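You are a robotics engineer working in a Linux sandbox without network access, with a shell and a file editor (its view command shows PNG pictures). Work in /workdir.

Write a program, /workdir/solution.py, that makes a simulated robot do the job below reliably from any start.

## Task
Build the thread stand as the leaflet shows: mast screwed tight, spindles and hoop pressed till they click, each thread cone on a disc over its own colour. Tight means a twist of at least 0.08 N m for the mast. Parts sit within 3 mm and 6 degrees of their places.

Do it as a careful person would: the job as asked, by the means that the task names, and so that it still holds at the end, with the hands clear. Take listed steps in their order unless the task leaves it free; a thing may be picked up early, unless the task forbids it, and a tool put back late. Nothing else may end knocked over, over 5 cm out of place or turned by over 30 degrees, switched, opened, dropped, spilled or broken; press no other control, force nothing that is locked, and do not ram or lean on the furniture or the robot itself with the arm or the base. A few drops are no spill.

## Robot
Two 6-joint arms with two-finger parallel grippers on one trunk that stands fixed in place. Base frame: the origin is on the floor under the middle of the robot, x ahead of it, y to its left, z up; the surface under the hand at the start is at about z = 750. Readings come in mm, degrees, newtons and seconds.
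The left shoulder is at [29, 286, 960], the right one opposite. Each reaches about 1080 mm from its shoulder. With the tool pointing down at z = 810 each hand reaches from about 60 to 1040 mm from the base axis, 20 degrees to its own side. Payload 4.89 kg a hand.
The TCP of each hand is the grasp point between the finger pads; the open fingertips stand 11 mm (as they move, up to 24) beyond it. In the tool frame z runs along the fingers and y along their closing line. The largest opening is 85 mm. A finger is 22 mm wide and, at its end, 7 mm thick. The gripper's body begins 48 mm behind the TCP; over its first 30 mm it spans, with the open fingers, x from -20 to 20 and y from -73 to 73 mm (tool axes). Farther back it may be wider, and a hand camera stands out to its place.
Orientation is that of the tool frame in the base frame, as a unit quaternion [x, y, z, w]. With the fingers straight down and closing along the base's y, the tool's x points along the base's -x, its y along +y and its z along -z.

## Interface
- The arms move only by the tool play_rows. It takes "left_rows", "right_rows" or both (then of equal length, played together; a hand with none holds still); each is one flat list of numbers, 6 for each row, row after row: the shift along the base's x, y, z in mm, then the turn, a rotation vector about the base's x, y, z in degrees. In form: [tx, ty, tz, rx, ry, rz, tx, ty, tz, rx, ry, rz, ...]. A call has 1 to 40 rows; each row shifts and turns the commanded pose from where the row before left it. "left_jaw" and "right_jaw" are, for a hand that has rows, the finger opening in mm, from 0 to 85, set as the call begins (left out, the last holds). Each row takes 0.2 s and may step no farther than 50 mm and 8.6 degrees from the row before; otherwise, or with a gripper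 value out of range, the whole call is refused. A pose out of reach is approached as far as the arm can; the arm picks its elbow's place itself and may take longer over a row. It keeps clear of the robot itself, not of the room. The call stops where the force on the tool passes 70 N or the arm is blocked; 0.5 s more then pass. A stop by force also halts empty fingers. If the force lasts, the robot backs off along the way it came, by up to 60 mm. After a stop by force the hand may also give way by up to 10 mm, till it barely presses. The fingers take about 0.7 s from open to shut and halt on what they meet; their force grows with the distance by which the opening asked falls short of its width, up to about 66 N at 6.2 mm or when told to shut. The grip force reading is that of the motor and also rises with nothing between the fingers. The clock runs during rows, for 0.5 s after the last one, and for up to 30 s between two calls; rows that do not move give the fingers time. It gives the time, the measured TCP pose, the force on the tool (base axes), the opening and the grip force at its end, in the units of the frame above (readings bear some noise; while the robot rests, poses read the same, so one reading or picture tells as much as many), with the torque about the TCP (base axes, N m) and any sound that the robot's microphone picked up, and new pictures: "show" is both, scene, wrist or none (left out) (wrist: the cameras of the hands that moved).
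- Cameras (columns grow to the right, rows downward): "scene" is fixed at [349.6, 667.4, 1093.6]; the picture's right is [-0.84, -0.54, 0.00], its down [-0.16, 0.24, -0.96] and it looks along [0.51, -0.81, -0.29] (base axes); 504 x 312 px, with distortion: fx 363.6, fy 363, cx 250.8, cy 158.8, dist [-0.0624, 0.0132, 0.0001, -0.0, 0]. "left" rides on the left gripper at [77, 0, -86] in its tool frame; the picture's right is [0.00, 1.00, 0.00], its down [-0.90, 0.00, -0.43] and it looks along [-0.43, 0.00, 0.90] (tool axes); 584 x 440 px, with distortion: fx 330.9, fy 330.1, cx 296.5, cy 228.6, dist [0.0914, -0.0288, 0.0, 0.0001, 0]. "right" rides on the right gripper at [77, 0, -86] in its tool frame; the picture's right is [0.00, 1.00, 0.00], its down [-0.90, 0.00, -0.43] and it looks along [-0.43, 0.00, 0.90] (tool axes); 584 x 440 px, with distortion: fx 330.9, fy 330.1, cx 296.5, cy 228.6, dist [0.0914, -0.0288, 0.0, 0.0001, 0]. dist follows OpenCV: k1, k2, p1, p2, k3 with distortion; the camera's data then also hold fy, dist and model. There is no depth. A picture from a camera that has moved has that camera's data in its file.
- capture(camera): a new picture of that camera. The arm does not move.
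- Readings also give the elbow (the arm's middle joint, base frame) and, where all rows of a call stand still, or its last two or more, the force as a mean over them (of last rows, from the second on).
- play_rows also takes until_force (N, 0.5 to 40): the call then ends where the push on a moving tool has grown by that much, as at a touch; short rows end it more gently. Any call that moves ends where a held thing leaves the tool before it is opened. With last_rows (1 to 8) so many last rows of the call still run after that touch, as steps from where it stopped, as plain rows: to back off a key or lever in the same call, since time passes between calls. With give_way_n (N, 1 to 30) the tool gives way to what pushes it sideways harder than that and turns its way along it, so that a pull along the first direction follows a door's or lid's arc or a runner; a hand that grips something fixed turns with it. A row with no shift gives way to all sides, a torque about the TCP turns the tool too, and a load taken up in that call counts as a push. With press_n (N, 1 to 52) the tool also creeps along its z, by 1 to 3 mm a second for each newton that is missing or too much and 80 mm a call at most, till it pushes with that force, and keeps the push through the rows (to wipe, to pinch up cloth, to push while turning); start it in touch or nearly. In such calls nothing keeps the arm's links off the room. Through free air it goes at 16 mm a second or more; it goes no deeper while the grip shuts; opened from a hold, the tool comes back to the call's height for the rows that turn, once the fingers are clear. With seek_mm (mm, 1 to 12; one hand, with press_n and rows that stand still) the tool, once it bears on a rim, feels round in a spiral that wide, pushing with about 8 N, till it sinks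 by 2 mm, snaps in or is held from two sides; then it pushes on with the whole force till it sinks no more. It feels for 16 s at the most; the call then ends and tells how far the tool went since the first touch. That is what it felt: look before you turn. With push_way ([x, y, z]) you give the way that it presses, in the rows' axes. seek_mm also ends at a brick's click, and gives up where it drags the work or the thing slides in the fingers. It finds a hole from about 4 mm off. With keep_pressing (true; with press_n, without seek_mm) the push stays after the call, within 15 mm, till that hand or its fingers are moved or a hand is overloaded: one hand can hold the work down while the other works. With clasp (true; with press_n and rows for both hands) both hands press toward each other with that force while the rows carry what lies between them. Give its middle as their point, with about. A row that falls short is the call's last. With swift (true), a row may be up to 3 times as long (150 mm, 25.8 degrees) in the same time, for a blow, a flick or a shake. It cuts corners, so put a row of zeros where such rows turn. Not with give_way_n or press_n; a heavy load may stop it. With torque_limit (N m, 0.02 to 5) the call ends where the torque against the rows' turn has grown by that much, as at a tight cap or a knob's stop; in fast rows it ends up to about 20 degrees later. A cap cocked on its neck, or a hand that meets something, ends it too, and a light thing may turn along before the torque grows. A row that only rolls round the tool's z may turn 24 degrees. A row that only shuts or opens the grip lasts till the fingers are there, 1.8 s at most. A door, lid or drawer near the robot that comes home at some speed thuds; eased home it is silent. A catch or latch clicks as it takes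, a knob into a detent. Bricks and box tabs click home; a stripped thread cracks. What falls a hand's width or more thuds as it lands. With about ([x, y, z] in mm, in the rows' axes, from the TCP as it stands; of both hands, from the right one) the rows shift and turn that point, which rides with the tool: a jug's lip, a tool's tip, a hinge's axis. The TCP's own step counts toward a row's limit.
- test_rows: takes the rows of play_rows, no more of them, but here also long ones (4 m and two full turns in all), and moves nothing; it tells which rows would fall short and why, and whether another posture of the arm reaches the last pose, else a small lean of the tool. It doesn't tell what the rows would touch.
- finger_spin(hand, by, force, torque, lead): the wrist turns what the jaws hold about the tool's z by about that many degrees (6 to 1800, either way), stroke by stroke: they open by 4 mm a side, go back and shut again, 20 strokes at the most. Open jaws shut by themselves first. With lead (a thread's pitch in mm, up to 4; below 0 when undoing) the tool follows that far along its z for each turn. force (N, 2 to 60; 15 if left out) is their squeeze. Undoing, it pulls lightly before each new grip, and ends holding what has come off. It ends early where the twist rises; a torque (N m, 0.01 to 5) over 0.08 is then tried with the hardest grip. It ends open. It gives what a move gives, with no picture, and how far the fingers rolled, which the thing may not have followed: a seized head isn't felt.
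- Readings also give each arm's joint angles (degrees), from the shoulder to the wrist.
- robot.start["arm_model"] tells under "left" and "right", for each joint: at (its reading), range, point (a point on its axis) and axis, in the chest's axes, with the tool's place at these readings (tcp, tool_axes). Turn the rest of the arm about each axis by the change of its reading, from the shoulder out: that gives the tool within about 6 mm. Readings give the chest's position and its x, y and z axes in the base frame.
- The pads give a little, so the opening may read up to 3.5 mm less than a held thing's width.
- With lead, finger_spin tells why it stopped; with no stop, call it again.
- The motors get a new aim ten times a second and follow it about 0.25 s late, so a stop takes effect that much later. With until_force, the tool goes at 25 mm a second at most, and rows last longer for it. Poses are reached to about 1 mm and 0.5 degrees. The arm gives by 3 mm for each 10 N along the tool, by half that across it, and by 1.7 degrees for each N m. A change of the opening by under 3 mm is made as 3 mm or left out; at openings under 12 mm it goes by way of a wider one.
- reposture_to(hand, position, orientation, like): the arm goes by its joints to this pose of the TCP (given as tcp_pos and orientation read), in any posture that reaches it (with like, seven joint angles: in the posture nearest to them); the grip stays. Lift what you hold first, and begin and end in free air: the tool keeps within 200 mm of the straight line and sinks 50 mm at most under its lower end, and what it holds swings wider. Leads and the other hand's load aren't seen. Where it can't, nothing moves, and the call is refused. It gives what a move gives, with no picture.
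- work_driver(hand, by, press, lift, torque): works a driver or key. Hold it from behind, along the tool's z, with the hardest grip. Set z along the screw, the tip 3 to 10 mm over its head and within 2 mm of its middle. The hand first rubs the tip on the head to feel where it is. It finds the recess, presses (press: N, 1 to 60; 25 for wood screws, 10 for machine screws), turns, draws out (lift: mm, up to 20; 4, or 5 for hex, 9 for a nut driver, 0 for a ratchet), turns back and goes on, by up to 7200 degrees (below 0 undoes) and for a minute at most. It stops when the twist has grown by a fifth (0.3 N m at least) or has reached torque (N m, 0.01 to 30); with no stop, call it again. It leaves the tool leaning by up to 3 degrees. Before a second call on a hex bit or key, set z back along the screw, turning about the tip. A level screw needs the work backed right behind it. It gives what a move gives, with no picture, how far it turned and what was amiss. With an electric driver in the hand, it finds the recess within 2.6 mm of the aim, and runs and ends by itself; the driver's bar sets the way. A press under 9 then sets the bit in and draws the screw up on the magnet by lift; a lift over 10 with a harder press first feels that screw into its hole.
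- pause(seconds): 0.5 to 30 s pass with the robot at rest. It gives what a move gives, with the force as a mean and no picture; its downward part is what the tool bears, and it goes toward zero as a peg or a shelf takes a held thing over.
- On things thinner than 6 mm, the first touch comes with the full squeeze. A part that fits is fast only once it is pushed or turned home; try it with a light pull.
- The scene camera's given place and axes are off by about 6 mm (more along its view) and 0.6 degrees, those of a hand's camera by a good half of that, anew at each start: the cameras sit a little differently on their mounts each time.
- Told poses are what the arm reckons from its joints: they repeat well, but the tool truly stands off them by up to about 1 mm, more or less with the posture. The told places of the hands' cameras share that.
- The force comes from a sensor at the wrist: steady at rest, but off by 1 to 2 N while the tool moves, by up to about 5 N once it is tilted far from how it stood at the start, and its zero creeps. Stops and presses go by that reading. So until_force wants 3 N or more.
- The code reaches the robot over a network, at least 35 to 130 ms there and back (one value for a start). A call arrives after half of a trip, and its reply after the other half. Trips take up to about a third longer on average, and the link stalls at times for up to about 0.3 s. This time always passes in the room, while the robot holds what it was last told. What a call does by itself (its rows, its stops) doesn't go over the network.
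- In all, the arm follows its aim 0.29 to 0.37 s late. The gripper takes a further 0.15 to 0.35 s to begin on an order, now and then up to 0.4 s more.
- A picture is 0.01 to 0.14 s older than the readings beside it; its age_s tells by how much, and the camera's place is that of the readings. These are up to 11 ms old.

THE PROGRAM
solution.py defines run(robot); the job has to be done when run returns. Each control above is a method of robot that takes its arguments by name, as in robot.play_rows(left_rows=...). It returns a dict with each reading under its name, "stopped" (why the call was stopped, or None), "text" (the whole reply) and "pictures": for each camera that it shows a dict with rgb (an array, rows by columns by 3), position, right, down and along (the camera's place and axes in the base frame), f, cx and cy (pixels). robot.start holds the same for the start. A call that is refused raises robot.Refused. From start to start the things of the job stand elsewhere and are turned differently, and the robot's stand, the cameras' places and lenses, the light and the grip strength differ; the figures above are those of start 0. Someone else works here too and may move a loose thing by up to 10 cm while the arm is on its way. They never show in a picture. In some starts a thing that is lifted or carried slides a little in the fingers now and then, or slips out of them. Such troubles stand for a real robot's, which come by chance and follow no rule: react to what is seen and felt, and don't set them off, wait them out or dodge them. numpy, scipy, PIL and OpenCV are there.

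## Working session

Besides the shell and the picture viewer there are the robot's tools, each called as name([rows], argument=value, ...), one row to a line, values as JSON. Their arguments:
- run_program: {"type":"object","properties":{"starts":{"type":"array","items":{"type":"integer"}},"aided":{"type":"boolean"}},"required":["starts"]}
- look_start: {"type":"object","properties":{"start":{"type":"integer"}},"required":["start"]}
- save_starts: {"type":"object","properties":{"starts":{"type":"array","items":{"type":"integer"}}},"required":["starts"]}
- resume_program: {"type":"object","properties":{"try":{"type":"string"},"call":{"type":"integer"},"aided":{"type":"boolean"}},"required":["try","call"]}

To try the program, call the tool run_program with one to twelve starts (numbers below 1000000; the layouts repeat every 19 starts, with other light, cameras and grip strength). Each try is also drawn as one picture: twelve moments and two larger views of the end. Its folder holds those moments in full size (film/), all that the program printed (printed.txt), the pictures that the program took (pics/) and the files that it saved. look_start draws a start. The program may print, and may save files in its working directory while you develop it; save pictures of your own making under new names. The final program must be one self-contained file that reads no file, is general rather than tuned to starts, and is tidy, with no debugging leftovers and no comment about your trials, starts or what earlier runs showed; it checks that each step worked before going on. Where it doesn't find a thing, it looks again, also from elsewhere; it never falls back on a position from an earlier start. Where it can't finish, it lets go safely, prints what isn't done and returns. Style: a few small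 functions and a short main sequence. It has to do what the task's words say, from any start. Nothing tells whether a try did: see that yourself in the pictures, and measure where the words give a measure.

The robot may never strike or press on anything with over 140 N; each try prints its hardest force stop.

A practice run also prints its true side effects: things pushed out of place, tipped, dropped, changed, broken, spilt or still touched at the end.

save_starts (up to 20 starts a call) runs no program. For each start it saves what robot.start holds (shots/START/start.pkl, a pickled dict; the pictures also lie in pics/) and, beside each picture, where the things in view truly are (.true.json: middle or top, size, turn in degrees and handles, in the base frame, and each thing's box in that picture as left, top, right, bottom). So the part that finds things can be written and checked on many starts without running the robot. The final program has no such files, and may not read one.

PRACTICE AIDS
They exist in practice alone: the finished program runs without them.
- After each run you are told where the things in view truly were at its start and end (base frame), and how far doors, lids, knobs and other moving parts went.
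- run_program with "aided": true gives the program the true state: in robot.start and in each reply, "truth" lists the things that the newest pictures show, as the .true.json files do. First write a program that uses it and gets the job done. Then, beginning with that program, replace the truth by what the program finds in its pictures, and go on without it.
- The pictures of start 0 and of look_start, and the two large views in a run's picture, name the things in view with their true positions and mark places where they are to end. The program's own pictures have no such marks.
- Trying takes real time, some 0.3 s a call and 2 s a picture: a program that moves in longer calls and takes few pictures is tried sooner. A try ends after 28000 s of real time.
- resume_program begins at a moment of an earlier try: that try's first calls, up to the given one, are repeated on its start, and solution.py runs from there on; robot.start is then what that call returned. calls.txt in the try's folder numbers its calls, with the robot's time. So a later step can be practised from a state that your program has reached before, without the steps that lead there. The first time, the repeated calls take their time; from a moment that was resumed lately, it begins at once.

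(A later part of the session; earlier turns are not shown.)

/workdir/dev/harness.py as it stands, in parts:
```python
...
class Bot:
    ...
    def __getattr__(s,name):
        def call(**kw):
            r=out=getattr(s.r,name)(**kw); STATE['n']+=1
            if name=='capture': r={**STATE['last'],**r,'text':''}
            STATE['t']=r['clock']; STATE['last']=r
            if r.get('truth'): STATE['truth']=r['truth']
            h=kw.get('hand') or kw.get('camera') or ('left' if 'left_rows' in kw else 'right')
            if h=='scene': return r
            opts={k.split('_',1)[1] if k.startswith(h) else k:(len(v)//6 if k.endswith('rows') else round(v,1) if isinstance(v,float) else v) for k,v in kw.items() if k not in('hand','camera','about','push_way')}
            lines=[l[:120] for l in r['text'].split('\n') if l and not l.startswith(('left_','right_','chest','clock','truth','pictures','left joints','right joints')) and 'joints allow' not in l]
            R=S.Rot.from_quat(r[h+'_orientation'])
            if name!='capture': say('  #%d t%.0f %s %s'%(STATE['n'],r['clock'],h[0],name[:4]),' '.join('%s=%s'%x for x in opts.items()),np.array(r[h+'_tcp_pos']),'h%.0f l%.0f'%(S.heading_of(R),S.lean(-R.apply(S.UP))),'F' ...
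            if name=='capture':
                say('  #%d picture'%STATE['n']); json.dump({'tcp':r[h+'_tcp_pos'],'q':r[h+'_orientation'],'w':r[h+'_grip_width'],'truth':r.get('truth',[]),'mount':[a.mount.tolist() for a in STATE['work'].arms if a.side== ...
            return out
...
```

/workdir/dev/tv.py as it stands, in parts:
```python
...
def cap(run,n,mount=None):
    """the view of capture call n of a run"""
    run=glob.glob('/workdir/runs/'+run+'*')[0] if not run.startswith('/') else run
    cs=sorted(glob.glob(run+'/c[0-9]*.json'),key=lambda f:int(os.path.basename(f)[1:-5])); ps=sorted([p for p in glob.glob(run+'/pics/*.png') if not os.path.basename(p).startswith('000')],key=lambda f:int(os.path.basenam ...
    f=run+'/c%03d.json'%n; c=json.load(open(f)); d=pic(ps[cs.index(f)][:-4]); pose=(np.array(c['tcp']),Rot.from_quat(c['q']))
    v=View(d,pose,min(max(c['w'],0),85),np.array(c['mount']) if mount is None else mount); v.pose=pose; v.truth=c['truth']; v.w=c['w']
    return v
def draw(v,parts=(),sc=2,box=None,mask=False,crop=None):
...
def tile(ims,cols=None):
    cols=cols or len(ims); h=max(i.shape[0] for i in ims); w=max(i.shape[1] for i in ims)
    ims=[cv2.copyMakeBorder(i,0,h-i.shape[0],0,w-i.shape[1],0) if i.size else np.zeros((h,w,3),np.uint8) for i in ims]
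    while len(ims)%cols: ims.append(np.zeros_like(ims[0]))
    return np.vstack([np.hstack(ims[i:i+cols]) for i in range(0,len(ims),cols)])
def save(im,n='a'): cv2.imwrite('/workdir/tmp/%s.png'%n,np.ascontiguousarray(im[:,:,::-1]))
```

```bash
cd /workdir; sed -i "s/and 'joints allow' not in l\]/and 'joints allow' not in l and 'stops so far' not in l]/" dev/harness.py; sed -i "s/'stops so far: [^']*',* *//; s/ \[\]$//" runs/014*/log.txt
for s in 39 40 41 42 43 47 51; do echo "$s: $(grep -m1 -A2 '^hover' runs/014_start$s/log.txt | sed 's/  */ /g; s/Mz.*\[/[/; s/Mz.*//' | cut -c1-105 | sed -n '1p;3p' | tr '\n' ' ')"; done; dev/tr 014_start47 0 24 | cut -c1-110 | head -14; grep -A1 "find_parts mast" runs/014_start45/log.txt | grep -v find_parts | grep -v '^--'
cat > tmp/t.py <<'E'
from tv import *
save(tile([draw(cap('014_start39',271),[],.75),draw(cap('014_start51',289),[],.75),draw(cap('014_start51',293),[],.75),draw(cap('014_start42',218),[],.75),draw(cap('014_start45',48),[],.75),draw(cap('014_start40',53),[],.75)],3))
E
dev/py tmp/t.py
```

```text
39: hover rest [717.2 32.1 925.3]   #46 t116 r play until_force=5 rows=5 [716.7 33.1 925.0] h2 l0 F [-2.5 0.1 -2.0] ['stopped in row 4 (righ 
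40: hover rest [671.5 -98.1 924.2]   #55 t143 r play until_force=5 rows=5 [671.7 -97.7 921.4] h-4 l0 F [ 0.2 -0.1 -1.2]  
41: hover rest [677.8 -89.7 925.4]   #55 t143 r play until_force=5 rows=5 [677.7 -89.8 924.9] h1 l0 F [ 0.5 -1.1 1.1] ['stopped in row 4 (rig 
42: hover rest [699.6 62.6 924.7]   #57 t147 r play until_force=5 rows=5 [699.5 63.1 924.8] h-1 l0 F [-0.6 0.8 -0.3] ['stopped in row 4 (rig 
43: hover rest [718.6 -41.2 924.5]   #55 t138 r play until_force=5 rows=5 [718.5 -41.9 924.2] h-3 l0 F [-3.5 -3.1 -1.4] ['stopped in row 4 (r 
47: hover rest [732.4 16.5 923.6]   #57 t152 r play until_force=5 rows=5 [733.0 16.2 924.0] h1 l8 F [-0.6 -0.3 1.2] ['stopped in row 4 (righ 
51: hover rest [675.1 -96.1 924.3]   #55 t146 r play until_force=5 rows=5 [674.9 -95.9 924.5] h-3 l0 F [0.0 0.5 0.6] ['stopped in row 4 (righ 
== 014_start47
 #73 t337 r rows=6 jaw=0.0 [813.7 -200.2 850.2] h43 l0 F [-0.1 -0.3 0.1] w 8.0 42.0 
 #74 t339 r rows=5 [813.3 -199.6 894.4] h43 l0 F [-0.5 -0.1 -0.3] w 8.0 41.9 
#75 check_load True [-1.3 0.7 0.7] m0.43 near0.43 far0.41 spindle[813.7 -199.2 806.1] l0 h0 err[-0.3 -0.2 0.1]
 #76 t344 r rows=21 [788.4 51.3 885.7] h76 l0 F [0.0 0.0 0.3] w 8.0 42.2 
#77 check_load False [-0.6 -0.7 0.7] m0.25 near0.25 far0.33 spindle[788.6 51.2 797.4] l0 h33 err[0.5 -0.4 -0.6
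check_base True base[734.2 16.3 750.0] l0 h33 err[-1.8 0.3 0.0] m0.82 
hover rest [787.7 50.8 860.3] 
 #78 t346 r rows=6 [787.3 50.4 869.9] h77 l0 F [-0.7 0.2 0.9] w 8.0 41.9 
 #79 t347 r uf=5 rows=7 [787.2 50.3 869.9] h77 l0 F [-0.6 0.2 1.4] w 8.0 41.8 ['stopped in row 3: touch
 #80 t349 r rows=3 [787.1 50.4 870.8] h77 l0 F [-0.1 0.3 0.4] w 8.0 42.1 
 #81 t350 r rows=6 [788.7 50.8 871.0] h76 l0 F [-0.5 -0.8 0.3] w 8.0 41.6 
 #82 t352 r uf=5 rows=7 [788.6 50.7 869.9] h76 l0 F [0.2 0.1 0.9] w 8.0 41.8 ['stopped in row 3: touch
 #83 t353 r rows=3 [788.7 50.8 870.9] h76 l0 F [-0.1 -0.7 0.4] w 8.0 41.2 
     mast[ 836.8 -194.9  758.0] l0 h0 m0.44 (2.1s)
     mast[970.6 -76.6 761.1] l91 h-0 m0.51 (26.4s)
     mast[966.3 -34.2 762.1] l90 h-1 m0.51 (37.8s)
     mast[969.5 -25.2 765.6] l90 h-0 m0.51 (25.7s)
```

View /workdir/tmp/a.png

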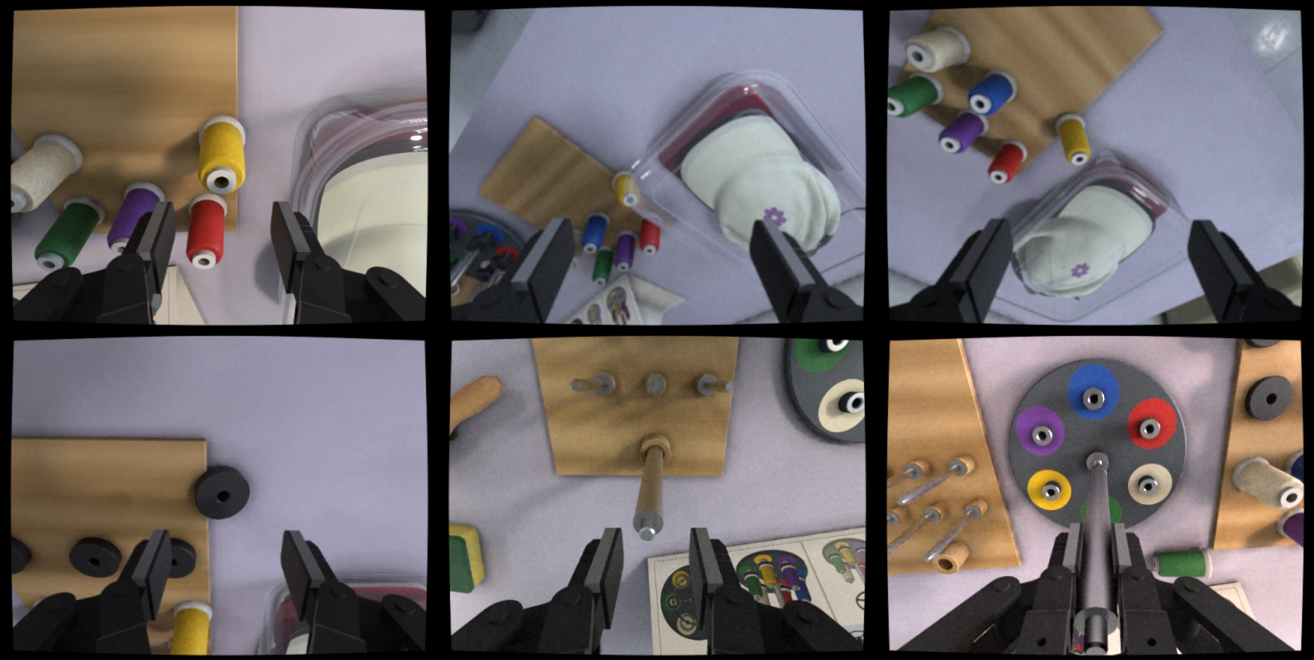

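```bash
cd /workdir; wc -l src/*.py; cat src/a_head.py src/b_parts.py src/c_see.py
```

```text
   63 src/a_head.py
  127 src/b_parts.py
  124 src/c_see.py
  129 src/d_find.py
  155 src/e_arm.py
  375 src/f_job.py
  973 total
"""Builds the thread stand: mast, six spindles, six discs, six cones by colour, hoop.

Lengths are mm, angles degrees, forces N. Every part is a turned shape that is found by laying its
outline on the edges in the hand cameras' pictures. A pose is a pair (position, rotation).
"""
import itertools

import cv2
import numpy as np
from scipy.optimize import least_squares
from scipy.spatial.transform import Rotation as Rot

UP = np.array([0., 0., 1.])
TABLE, TRAY = 750., 758.


class Trouble(Exception):
    """A step did not work."""


def unit(v):
    return v / np.maximum(np.linalg.norm(v, axis=-1, keepdims=True), 1e-9)


def grid(*ranges):
    return np.stack(np.meshgrid(*ranges, indexing='ij'), -1).reshape(-1, len(ranges)).astype(float)


def turn(vector):
    return Rot.from_rotvec(vector, degrees=True)


def spin(heading):
    return turn(np.multiply.outer(heading, UP))


def level(heading):
    return spin(heading).apply([1, 0, 0])


def swing(axis):
    """The shortest turn that takes the vertical to an axis."""
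    return Rot.from_quat([-axis[1], axis[0], 0, 1.000001 + axis[2]])


def lean(axis):
    return np.degrees(np.arccos(np.clip(axis[..., 2], -1, 1)))


def pointing(heading, tilt=0.):
    """The fingers down, tilted forward, and then turned to a heading."""
    return spin(heading) * turn(np.multiply.outer(180. - tilt, [0, 1, 0]))


def heading_of(tool):
    q = (tool * pointing(0).inv()).as_quat(canonical=True)
    return np.degrees(2 * np.arctan2(q[..., 2], q[..., 3]))


def inverse(pose):
    return -pose[1].inv().apply(pose[0]), pose[1].inv()


# ---------------------------------------------------------------- the parts

def circle(centre, radius, count):
    """Points on a level circle, and its tangents there."""
    angles = np.arange(count) * 360 / count
    return centre + radius * level(angles), level(angles + 90)


class Shape:
    """A turned part, given by the (height, radius) corners of its profile from foot to top.

    rings are further circles that show on it; marks are edges that repeat every period degrees.
    It is gripped at the height grip. On the stand its foot begins to engage entry above its seat
    and comes to rest, before it is screwed, pressed or let slide, rest above it.
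    """

    def __init__(self, name, profile, rings=(), marks=(), period=10, grip=0, entry=0, rest=0, floors=(TRAY, TABLE), match=.5):
        self.name, self.profile, self.period = name, np.array(profile, np.float32), period
        self.grip, self.entry, self.rest, self.floors, self.match = grip, entry, rest, floors, match
        self.height, self.radius = float(profile[-1][0]), float(max(r for _, r in [*profile, *rings]))
        self.width = 2 * np.interp(grip, *self.profile.T)
        self.marks = [np.vstack(arrays) for arrays in zip(*marks, (np.zeros((0, 3)),) * 2)]
        edges = []
        for z, r in [*profile, *rings]:
            count = int(np.clip(r, 12, 48))
            edges += [(z, r, (k + .5) * 2 * np.pi / count, 0, 0) for k in range(count)]
        for (z0, r0), (z1, r1) in zip(profile, profile[1:]):
            count = int((z1 - z0) / 4)
            edges += [(z0 + (z1 - z0) * t, r0 + (r1 - r0) * t, 0, side, (r1 - r0) / (z1 - z0))
                      for t in (np.arange(count) + .5) / max(count, 1) for side in (-1, 1)]
        self.edges = np.array(edges, np.float32)
        walls = [(z, np.interp(z, *self.profile.T)) for z in np.arange(self.height - 10, 0, -10)]
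        self.cloud = np.vstack([circle(z * UP, r, int(np.clip(r * .7, 6, 40)))[0] for z, r in [*profile, *rings, *walls]])

    def outline(self, foot, axis, eye, stride=1, ends=False):
        """Edge points and tangents as seen from eye, and which are in sight, for many poses at once."""
        z, r, angle, side, slope = self.edges[::stride].T
        foot, axis = np.float32(foot), np.float32(axis)
        to_eye = np.float32(eye) - foot
        high = (to_eye * axis).sum(-1, keepdims=True)
        far = np.linalg.norm(to_eye - high * axis, axis=-1, keepdims=True)
        u = unit(to_eye - high * axis)
        frame = np.stack([u, np.cross(axis, u), axis], -2)
        graze = (r + slope * (high - z)) / np.maximum(far, 1e-3)
        angle = angle + side * np.arccos(np.clip(graze, -1, 1))
        cos, sin, ring = np.cos(angle), np.sin(angle), 1 - side * side
        points = np.stack([r * cos, r * sin, z + 0 * cos], -1)
        tangents = np.stack([slope * cos - ring * sin, slope * sin + ring * cos, side * side + 0 * cos], -1)
        seen = (ring > 0) | (np.abs(graze) < 1) & (not ends)
        ray = unit(np.stack([far, 0 * far, high], -1) - points)
        for step in (1.5, 5, 12, 25, 50):
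            x, y, h = np.moveaxis(points + step * ray, -1, 0)
            seen &= np.hypot(x, y) > np.interp(h, *self.profile.T, left=0, right=0) - .2
        return foot[..., None, :] + points @ frame, tangents @ frame, seen


PLATE = 14.5
SOCKETS = 64 * level(60. * np.arange(6))
PATCHES = [circle(69 * way + PLATE * UP, 26, 40) for way in unit(SOCKETS)]
SPOKES = [(np.outer(np.arange(18, 60, 4), level(a)) + side * level(a + 90) + 4.2 * UP, np.tile(level(a), (11, 1)))
          for a in (0, 120, 240) for side in (-1.8, 1.8)]

BASE = Shape('base', [(0, 100), (PLATE, 100), (PLATE + .1, 12), (28, 12)], marks=PATCHES, period=60, grip=28, match=.3)
MAST = Shape('mast', [(0, 7.8), (170, 7.8), (170.1, 4), (179.5, 4), (181, 2.7)], grip=126, entry=8, rest=8, floors=(TRAY,), match=.33)
SPINDLE = Shape('spindle', [(0, 4), (10.9, 4), (11, 9), (14.3, 9), (14.4, 3.9), (97.5, 3.9), (102, 2)],
                grip=76, entry=11, rest=6, floors=(TRAY + 4,), match=.25)
DISC = Shape('disc', [(0, 21), (10, 21)], [(10, 4.8)], grip=6, entry=87, rest=25, match=.55)
CONE = Shape('cone', [(0, 21), (6, 21), (6.1, 17.7), (58, 16.8), (61, 10), (69, 10)], [(69, 4.7)],
             grip=50, entry=77, match=.42)
HOOP = Shape('hoop', [(0, 12), (25, 12)], [(4.2, 62.2), (4.2, 65.4)], marks=SPOKES, period=120,
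             grip=20, entry=12, rest=1.5, match=.45)


class Part:
    """A shape at a pose, which is that of the middle of its foot. A cone has its patch's number as colour."""

    def __init__(self, shape, foot, rotation=Rot.identity(), colour=None):
        self.shape, self.foot, self.rotation, self.colour = shape, np.array(foot, float), rotation, colour
        self.pose, self.axis = (self.foot, rotation), rotation.apply(UP)
        self.middle = self.foot + self.axis * shape.height / 2

    def points(self, local):
        return self.foot + self.rotation.apply(local)

    def carried(self, pose):
        """The part, given in the axes of that pose, in the outer axes."""
        return Part(self.shape, pose[0] + pose[1].apply(self.foot), pose[1] * self.rotation, self.colour)

    def moved(self, change):
        """Shifted by change[:3] and turned about its middle by change[3:]."""
        foot = self.middle + change[:3] + turn(change[3:]).apply(self.foot - self.middle)
        return Part(self.shape, foot, turn(change[3:]) * self.rotation, self.colour)

    def turned(self, angle):
        return self.moved(np.r_[0, 0, 0, angle * self.axis])

    def marks(self):
        points, tangents = self.shape.marks
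        return self.points(points), self.rotation.apply(tangents), np.ones(len(points), bool)

    def outline(self, eye):
        return [np.concatenate(pair) for pair in zip(self.shape.outline(self.foot, self.axis, eye), self.marks())]

    def cloud(self):
        return self.points(self.shape.cloud)


def hand_boxes(opening):
    """The gripper as boxes in the tool frame, each as (lowest corner, highest corner), fingers first."""
    y, tip = opening / 2, fingertip(opening)
    finger = [((-11, y, tip - 12), (11, y + 9, tip)), ((-11, y, tip - 38), (11, y + 14, tip - 12)),
              ((-19, y + 3, tip - 58), (19, y + 31, tip - 38)), ((-19, y + 3, -62), (19, 48 + y * .6, tip - 58))]
    fingers = [box for a, b in finger for box in ((a, b), ((a[0], -b[1], a[2]), (b[0], -a[1], b[2])))]
    body = [((-20, -61 - y * .28, -100), (20, 61 + y * .28, -48)), ((-38, -27, -190), (38, 27, -78)),
            ((-27, -38, -190), (27, 38, -78)), ((-54, -18, -118), (-30, 18, -81)), ((38, -14, -112), (97, 14, -80))]
    return np.array(fingers + body, float)


def corners(box):
    return np.array(list(itertools.product(*box.T)))


def fingertip(opening):
    """How far the fingertips stand beyond the TCP."""
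    return np.sqrt(57 ** 2 - (opening / 2 - 5) ** 2) - 32.5


# ---------------------------------------------------------------- seeing

class View:
    """A hand camera's picture, with its edge directions and with the fingers masked out."""

    def __init__(self, picture, pose, opening, mount):
        self.picture = picture
        self.lens = np.array([[picture['f'], 0, picture['cx']], [0, picture['fy'], picture['cy']], [0, 0, 1]])
        raw = np.dstack([picture['rgb'], np.full(picture['rgb'].shape[:2], 255, np.uint8)])
        raw = cv2.undistort(raw, self.lens, np.array(picture['dist']))
        self.image = cv2.GaussianBlur(np.float32(raw[..., :3]), (0, 0), .7)
        self.image *= 120 / np.percentile(self.image, 70)
        self.free = np.float32(cv2.erode(raw[..., 3], np.ones((5, 5))) > 250)
        self.remount(mount)
        for box in hand_boxes(opening)[:8]:
            self.hide(pose[0] + pose[1].apply(corners(box)))
        gx, gy = (cv2.Sobel(self.image, -1, k, 1 - k) / 8 for k in (1, 0))
        power = (gx * gx + gy * gy).sum(2)
        noise = 3 * np.median(power) + 2
        grain = np.dstack([(gy * gy - gx * gx).sum(2), -2 * (gx * gy).sum(2)]) / (power + noise)[..., None]
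        self.fine, self.coarse = (cv2.GaussianBlur(np.float32(grain), (0, 0), blur) for blur in (.5, 1.6))

    def remount(self, mount):
        """Corrects the camera's told place by a shift and a turn in its own axes."""
        axes = Rot.from_matrix([self.picture[k] for k in ('right', 'down', 'along')])
        self.eye = self.picture['position'] + axes.inv().apply(mount[:3])
        self.matrix = (self.lens @ (turn(mount[3:]) * axes).as_matrix()).T

    def project(self, points):
        q = (points - self.eye.astype(points.dtype)) @ self.matrix.astype(points.dtype)
        return q[..., :2] / np.maximum(q[..., 2:], 5)

    def sample(self, image, uv):
        values = cv2.remap(image, np.float32(uv).reshape(len(uv), -1, 2), None, cv2.INTER_LINEAR)
        return values.reshape(uv.shape[:-1] + image.shape[2:])

    def hide(self, points):
        hull = cv2.convexHull(np.int32(np.round(self.project(points))))
        cv2.fillConvexPoly(self.free, hull, 0)
        cv2.polylines(self.free, [hull], True, 0, 4)

    def signs(self, colour):
        """Where the picture has about this colour or, with none given, where it has edges."""
        if colour is None:
            return np.float32(cv2.blur(np.linalg.norm(self.fine, axis=2), (9, 9)) > .3)
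        return cv2.dilate(np.float32(np.linalg.norm(tint(self.image) - tint(colour), axis=2) < .16), np.ones((5, 5)))


def tint(colour):
    """A colour without its brightness."""
    return unit(np.asarray(colour) + 10.)


def colour_at(points, views):
    """The median colour over the last but one axis of points and over the views that show them."""
    colours = [np.where(view.sample(view.free, uv)[..., None] > .9, view.sample(view.image, uv), np.nan)
               for view in views for uv in [view.project(points)]]
    return np.ma.median(np.ma.masked_invalid(np.concatenate(colours, -2)), -2).filled(255)


def likeness(outline, views, sharpness='fine'):
    """How well the pictures' edges run along outline(eye): 1 at best, about 0 by chance."""
    total = weight = 0
    for view in views:
        points, tangents, seen = outline(view.eye)
        uv = view.project(points)
        du, dv = np.moveaxis(view.project(points + tangents) - uv, -1, 0)
        grain, free = view.sample(getattr(view, sharpness), uv), view.sample(view.free, uv)
        length = np.hypot(du, dv) + 1e-6
        total += (seen * free * (grain[..., 0] * (du * du - dv * dv) + grain[..., 1] * 2 * du * dv) / length).sum(-1)
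        weight += (seen * (.15 + .85 * free) * length).sum(-1)
    return total / (weight + 1e-6)


def nearest_edges(view, points, tangents, seen, reach):
    """For each outline point the edge pixel across it, the direction across and a weight."""
    uv = view.project(points)
    along = unit(view.project(points + tangents) - uv)
    across = along[:, ::-1] * [1, -1]
    steps = np.arange(-reach - 1, reach + 1.01, .5)
    line = uv[:, None] + steps[:, None] * across[:, None]
    profile = sum(view.sample(view.image, line + k * along[:, None]) for k in (-1.2, 0, 1.2)) / 3
    slope = np.linalg.norm(profile[:, 2:] - profile[:, :-2], axis=2)
    before, here, after = slope[:, :-2], slope[:, 1:-1], slope[:, 2:]
    peak = (here >= before) & (here >= after)
    best = np.arange(len(uv)), np.argmax(here * peak * np.exp(-(steps[2:-2] / reach) ** 2), 1)
    a, b, c = before[best], here[best], after[best]
    offset = steps[2:-2][best[1]] + .25 * np.clip((a - c) / np.minimum(a - 2 * b + c, -1e-6), -1, 1)
    weight = seen * view.sample(view.free, uv) * peak[best] * np.clip((b - 1.5) / 5, 0, 1)
    return uv + offset[:, None] * across, across, weight


def fit_edges(outline, views, ways, reaches):
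    """The change, made up of the rows of ways, that lays outline(change, view) on the pictures' edges."""
    x = np.zeros(len(ways))
    for reach in reaches:
        edges = [nearest_edges(view, *outline(x @ ways, view), reach) for view in views]

        def misses(x):
            points = [outline(x @ ways, view)[0] for view in views]
            return np.concatenate([((view.project(p) - uv) * across).sum(1) * weight
                                   for view, p, (uv, across, weight) in zip(views, points, edges)] + [x])

        def slopes(x):
            here = misses(x)
            return np.transpose([(misses(x + step) - here) / .05 for step in np.eye(len(x)) * .05])

        x = least_squares(misses, x, slopes, loss='soft_l1', f_scale=reach / 8, max_nfev=4).x
    return x @ ways


def freedom(*spreads):
    """Ways to move: how far a part is expected to shift along and turn about x, y and z."""
    return np.diag(spreads)[np.flatnonzero(spreads)]


def refine(part, views, ways, reaches=(4, 2.5, 1.5)):
    return part.moved(fit_edges(lambda change, view: part.moved(change).outline(view.eye), views, ways, reaches))


def is_seen(part, views):
    return likeness(part.outline, views) > part.shape.match
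```

```bash
cd /workdir; cat src/d_find.py src/e_arm.py
```

```text
# ---------------------------------------------------------------- finding

def best_poses(shape, feet, axes, views, count):
    """The parts that match best among these poses, no two of them at the same place."""
    for stride, keep in ((5, 4000), (1, 1500)):
        score = [likeness(lambda eye: shape.outline(feet[k:k + 4000], axes[k:k + 4000], eye, stride), views, 'coarse')
                 for k in range(0, len(feet), 4000)]
        order = np.argsort(-np.concatenate(score + [[]]))[:keep]
        feet, axes = feet[order], axes[order]
    found = []
    while len(feet) and len(found) < count:
        found.append(Part(shape, feet[0], swing(axes[0])))
        others = np.linalg.norm(feet + axes * shape.height / 2 - found[-1].middle, axis=1) > 15
        feet, axes = feet[others], axes[others]
    return found


def orient(part, views):
    """The part turned about its axis so that its marks match."""
    if len(part.shape.marks[0]) == 0:
        return part
    angles = np.arange(-part.shape.period / 2, part.shape.period / 2, 2)
    return max(map(part.turned, angles), key=lambda p: likeness(lambda eye: p.marks(), views, 'coarse'))


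def directions(leans, step):
    return np.vstack([spin(np.linspace(0, 360, int(360 * np.sin(np.radians(a)) / step) + 1, endpoint=False))
                      .apply(turn([0, a, 0]).apply(UP)) for a in leans])


def resting_poses(shape, views, spots, floors, axes, colour=None):
    """Poses in which the shape rests on a floor; if it is tipped, only where the pictures show something."""
    heights, radii = shape.profile.T
    rises = np.max((shape.height / 2 - heights) * axes[:, 2:] + radii * np.hypot(*axes[:, :2].T)[:, None], 1)
    signs = [view.signs(colour) for view in views]
    feet, turned = [], []
    for floor, rise in itertools.product(floors, np.unique(rises.round(1))):
        middles = np.c_[spots, np.full(len(spots), floor + rise)]
        votes = sum(view.sample(view.free * (2 * sign - 1), view.project(middles)) for view, sign in zip(views, signs))
        middles = middles[(votes > .5) | (len(axes) == 1)]
        for axis in axes[rises.round(1) == rise]:
            feet.append(middles - axis * shape.height / 2)
            turned.append(np.tile(axis, (len(middles), 1)))
    return np.vstack(feet), np.vstack(turned)


def spots_round(centre, radius, step=3):
    spots = grid(*[np.arange(-radius, radius + 1, step)] * 2)
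    return centre[:2] + spots[np.hypot(*spots.T) <= radius]


def find_base(view, like=Rot.identity()):
    """The base, wherever it stands in one picture and turned nearest to like, or None."""
    poses = resting_poses(BASE, [view], spots_round(np.array([750, 0]), 340, 4), [TABLE], UP[None])
    bases = [orient(Part(BASE, plate.foot, like), [view]) for plate in best_poses(BASE, *poses, [view], 4)]
    bases = [refine(base, [view], freedom(5, 5, 3, 0, 0, 3), (6, 3, 2)) for base in bases]
    base = max(bases, key=lambda base: likeness(base.outline, [view]))
    return base if is_seen(base, [view]) else None


def calibrate(base, views):
    """The base and the camera's true place on its mount, fitted together to views from all round."""
    def outline(change, view):
        view.remount(change[6:])
        return base.moved(change[:6]).outline(view.eye)

    base = Part(BASE, [*base.foot[:2], TABLE], base.rotation)
    change = fit_edges(outline, views, freedom(10, 10, .5, 0, 0, 5, 8, 8, 12, 1, 1, 1), (9, 6, 3, 2, 1.5))
    for view in views:
        view.remount(change[6:])
    return base.moved(change[:6]), change[6:]


def patch_colours(base, views):
    spots = np.stack([circle(69 * way + PLATE * UP, 21, 12)[0] for way in unit(SOCKETS)])
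    return colour_at(base.points(spots.reshape(-1, 3)).reshape(spots.shape), views)


def cone_colour(cone, views, colours):
    """The number of the patch that has the colour of this cone's thread."""
    thread = cone.points(np.vstack([circle(z * UP, 10, 6)[0] for z in (25, 35, 45)]))
    return int(np.argmin(np.linalg.norm(tint(colours) - tint(colour_at(thread, views)), axis=1)))


def overlap(a, b):
    """Whether two fitted parts claim the same room."""
    spines = [p.points(np.outer(np.linspace(.1, .9, 12) * p.shape.height, UP)) for p in (a, b)]
    gap = np.linalg.norm(spines[0][:, None] - spines[1], axis=2).min()
    return gap < max(.38 * (a.shape.width + b.shape.width), 7)


def settle(part, views):
    """The part fitted to the views; if it then stands about upright on a floor, exactly so."""
    part = refine(orient(part, views), views, freedom(3, 3, 1.5, 8, 8, 3 * (part.shape is HOOP)))
    floor = min(part.shape.floors, key=lambda floor: abs(floor - part.foot[2]))
    if lean(part.axis) > (3 if part.shape is HOOP else 7) or abs(floor - part.foot[2]) > 5:
        return part
    part = Part(part.shape, [*part.middle[:2], floor], swing(part.axis).inv() * part.rotation)
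    return refine(part, views, freedom(2, 2, 0, 0, 0, 0), (2, 1.5))


def detect(shape, views, poses, count, known):
    """Up to count parts near the given poses that the pictures bear out and that are none of those known."""
    parts = [settle(part, views) for part in best_poses(shape, *poses, views, 2 * count + 4)]
    found = []
    for part in sorted(parts, key=lambda part: -likeness(part.outline, views)):
        if len(found) < count and is_seen(part, views) and not any(overlap(part, other) for other in found + known):
            found.append(part)
    return found


def find_parts(shape, views, centre, count, known, colours):
    """Up to count parts of a shape round a place: first those that stand, then those that lean or lie."""
    spots = spots_round(centre, 230)
    found = detect(shape, views, resting_poses(shape, views, spots, shape.floors, UP[None]), count, known)
    axes = {CONE: directions((20, 35, 50, 65, 80, 93), 14), DISC: directions((10, 20), 12), HOOP: directions((7, 14), 6)}
    axes = axes.get(shape, directions((90,), 5))
    for colour in range(6) if shape is CONE else [None]:
        if shape is CONE:
            for cone in found:
                cone.colour = cone_colour(cone, views, colours)
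        if len(found) < count and (colour is None or all(part.colour != colour for part in found + known)):
            poses = resting_poses(shape, views, spots, (TABLE, TRAY), axes, None if colour is None else colours[colour])
            found += detect(shape, views, poses, count - len(found) if colour is None else 1, found + known)
    for cone in found if shape is CONE else []:
        cone.colour = cone_colour(cone, views, colours)
    return found


# ---------------------------------------------------------------- moving

def between(start, end, step):
    """Poses in steps from start (left out) to end; the hand turns by way of heading 0, as its wrist must."""
    headings = [heading_of(pose[1]) for pose in (start, end)]
    leans = [(pose[1] * pointing(h).inv()).as_rotvec(degrees=True) for pose, h in zip((start, end), headings)]
    angle = abs(headings[1] - headings[0]) + np.linalg.norm(leans[1] - leans[0])
    count = int(max(np.linalg.norm(end[0] - start[0]) / step, angle / 8)) + 1
    places, tipped, turned = (np.linspace(a, b, count + 1)[1:] for a, b in ((start[0], end[0]), leans, headings))
    return places, turn(tipped) * pointing(turned)


def raised(pose, height):
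    return pose[0] + height * UP, pose[1]


def backed(pose, distance):
    return pose[0] - distance * pose[1].apply(UP), pose[1]


class Arm:
    """One arm with its hand and camera. load is the part that it holds, in the tool frame."""

    def __init__(self, robot, side):
        self.robot, self.side, self.reply = robot, side, robot.start
        self.sign = 1 if side == 'left' else -1
        self.shoulder = np.add(robot.start['chest position'], robot.start['arm_model'][side]['point'][0])
        self.mount, self.colours, self.load = np.zeros(6), None, None

    def read(self, name):
        return np.array(self.reply[f'{self.side}_{name}'])

    @property
    def pose(self):
        return self.read('tcp_pos'), Rot.from_quat(self.read('orientation'))

    @property
    def opening(self):
        return float(np.clip(self.read('grip_width'), 0, 85))

    @property
    def held(self):
        return self.load.carried(self.pose)

    def look(self):
        picture = self.robot.capture(camera=self.side)['pictures'][self.side]
        return View(picture, self.pose, self.opening, self.mount)

    def play(self, rows, jaw=None, **options):
        """Plays rows and tells why they were stopped, if they were."""
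        options[f'{self.side}_rows'] = np.ravel(rows).tolist()
        if jaw is not None:
            options[f'{self.side}_jaw'] = float(np.clip(jaw, 0, 85))
        self.reply = self.robot.play_rows(**options)
        if self.load and self.opening < self.load.shape.width - 5:
            name, self.load = self.load.shape.name, None
            raise Trouble(f'the {name} slipped out of the fingers')
        return self.reply['stopped']

    def jaw(self, opening):
        self.play(np.zeros((6, 6)), opening)

    def follow(self, poses, step=35, jaw=None, **options):
        """Goes straight from pose to pose, with a halt at each; tells why it was stopped, if it was."""
        rows, last = [], self.pose
        for pose in poses:
            for place, tool in zip(*between(last, pose, step)):
                rows.append(np.r_[place - last[0], (tool * last[1].inv()).as_rotvec(degrees=True)])
                last = place, tool
            rows += [np.zeros(6)] * 2
        for k in range(0, len(rows), 40):
            stopped = self.play(rows[k:k + 40], jaw, **options)
            if stopped:
                return stopped

    def move(self, *poses, **options):
        stopped = self.follow(poses, **options)
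        if stopped or np.linalg.norm(self.pose[0] - poses[-1][0]) > 25:
            raise Trouble(f'the {self.side} hand did not get to its place: {stopped}')

    def feel(self, pose, step=4.5, force=5):
        """Goes slowly to a pose; True if it touched something on the way."""
        return bool(self.follow([pose], step, until_force=force))

    def wrist(self, places, tools):
        """The middles of the three wrist joints for these poses."""
        fingers = tools.apply(UP)
        last = places - 242 * fingers
        x, y = np.moveaxis(last - self.shoulder, -1, 0)[:2]
        across = level(np.degrees(np.arctan2(y, x) + self.sign * np.arcsin(127 / np.hypot(x, y))) + 90)
        middle = last - 100 * unit(np.cross(fingers, across))
        return np.stack([middle + self.sign * 127 * across, middle, last], -2)

    def reaches(self, places, tools):
        stretch = np.linalg.norm(self.wrist(places, tools)[..., 0, :] - self.shoulder, axis=-1)
        return (stretch < 803) & (np.abs(heading_of(tools)) < 146) & (lean(-tools.apply(UP)) < 62)

    def within_reach(self, pose):
        """The pose, drawn toward the shoulder as far as need be."""
        way = unit((self.shoulder - pose[0]) * [1, 1, 0])
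        return next((p for k in range(0, 400, 5) for p in [(pose[0] + k * way, pose[1])] if self.reaches(*p)), pose)

    def room(self, places, tools, opening, cloud, load=None):
        """For each pose the least distance of hand, wrist and load from the cloud's points and from the table."""
        cloud = cloud[np.linalg.norm(cloud - places[:, None], axis=2).min(0) < 400]
        cloud = np.vstack([cloud, np.zeros(3)])
        local = np.float32((cloud - places[:, None]) @ tools.as_matrix())
        boxes, wrist = np.float32(hand_boxes(opening)), self.wrist(places, tools)
        gaps = [np.linalg.norm(local - np.clip(local, *box), axis=2) for box in boxes]
        gaps += [np.linalg.norm(cloud - wrist[:, k, None], axis=2) - 70 for k in range(3)]
        gaps += [places[:, 2:] + tools.as_matrix()[:, 2] @ np.vstack([corners(box) for box in boxes[4:]]).T - TRAY,
                 wrist[..., 2] - 70 - TRAY]
        if load:
            x, y, z = np.moveaxis((local - load.foot) @ load.rotation.as_matrix(), -1, 0)
            gaps.append(np.max([np.hypot(x, y) - load.shape.radius, -z, z - load.shape.height], 0))
        return np.hstack(gaps).min(1)

    def travel(self, goal, cloud, jaw=None):
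        """Goes up, across and down to a pose, on the shortest of some ways that has room."""
        start, best = self.pose, (-np.inf, None)
        top = max(start[0][2], goal[0][2])
        aside = np.cross(unit((goal[0] - start[0]) * [1, 1, 0]), UP)
        for rise, bend in sorted(grid([0, 30, 60, 100, 150], [0, 60, -60, 120, -120]), key=lambda w: w[0] + abs(w[1])):
            way = [self.within_reach(raised(pose, top + rise - pose[0][2])) for pose in (start, goal)]
            if bend:
                places, tools = between(*way, 5)
                way.insert(1, (places[len(places) * 2 // 3] + bend * aside, tools[len(places) * 2 // 3]))
            legs = [between(a, b, 12) for a, b in zip(way, way[1:])]
            path = np.vstack([leg[0] for leg in legs]), Rot.concatenate([leg[1] for leg in legs])
            room = self.room(*path, max(jaw or 0, self.opening), cloud, self.load).min() - 100 * (not self.reaches(*path).all())
            best = max(best, (room, way), key=lambda option: option[0])
            if room > 12:
                break
        if best[0] < 2:
            raise Trouble(f'there is no free way for the {self.side} hand')
        way = [b for a, b in zip([start] + best[1], best[1]) if b is not best[1][0] or np.linalg.norm(a[0] - b[0]) > 1]
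        self.move(*way, *([goal] if np.linalg.norm(way[-1][0] - goal[0]) > .1 else []), jaw=jaw)

    def relax(self, unloaded):
        """Gives way till the hand feels no more force than it did in free air."""
        for _ in range(4):
            force = self.read('ft_force') - unloaded
            if np.linalg.norm(force) < 6:
                return
            self.play([np.r_[force * [.15, .15, .35], 0, 0, 0], np.zeros(6), np.zeros(6)])

    def press(self, force):
        """Presses straight down till the force is reached; True if something clicked."""
        unloaded = self.read('ft_force')
        self.play(np.zeros((16, 6)), press_n=force, push_way=[0, 0, -1])
        clicked = 'snap' in self.reply['text'] or 'click' in self.reply['text']
        self.relax(unloaded)
        return clicked
```

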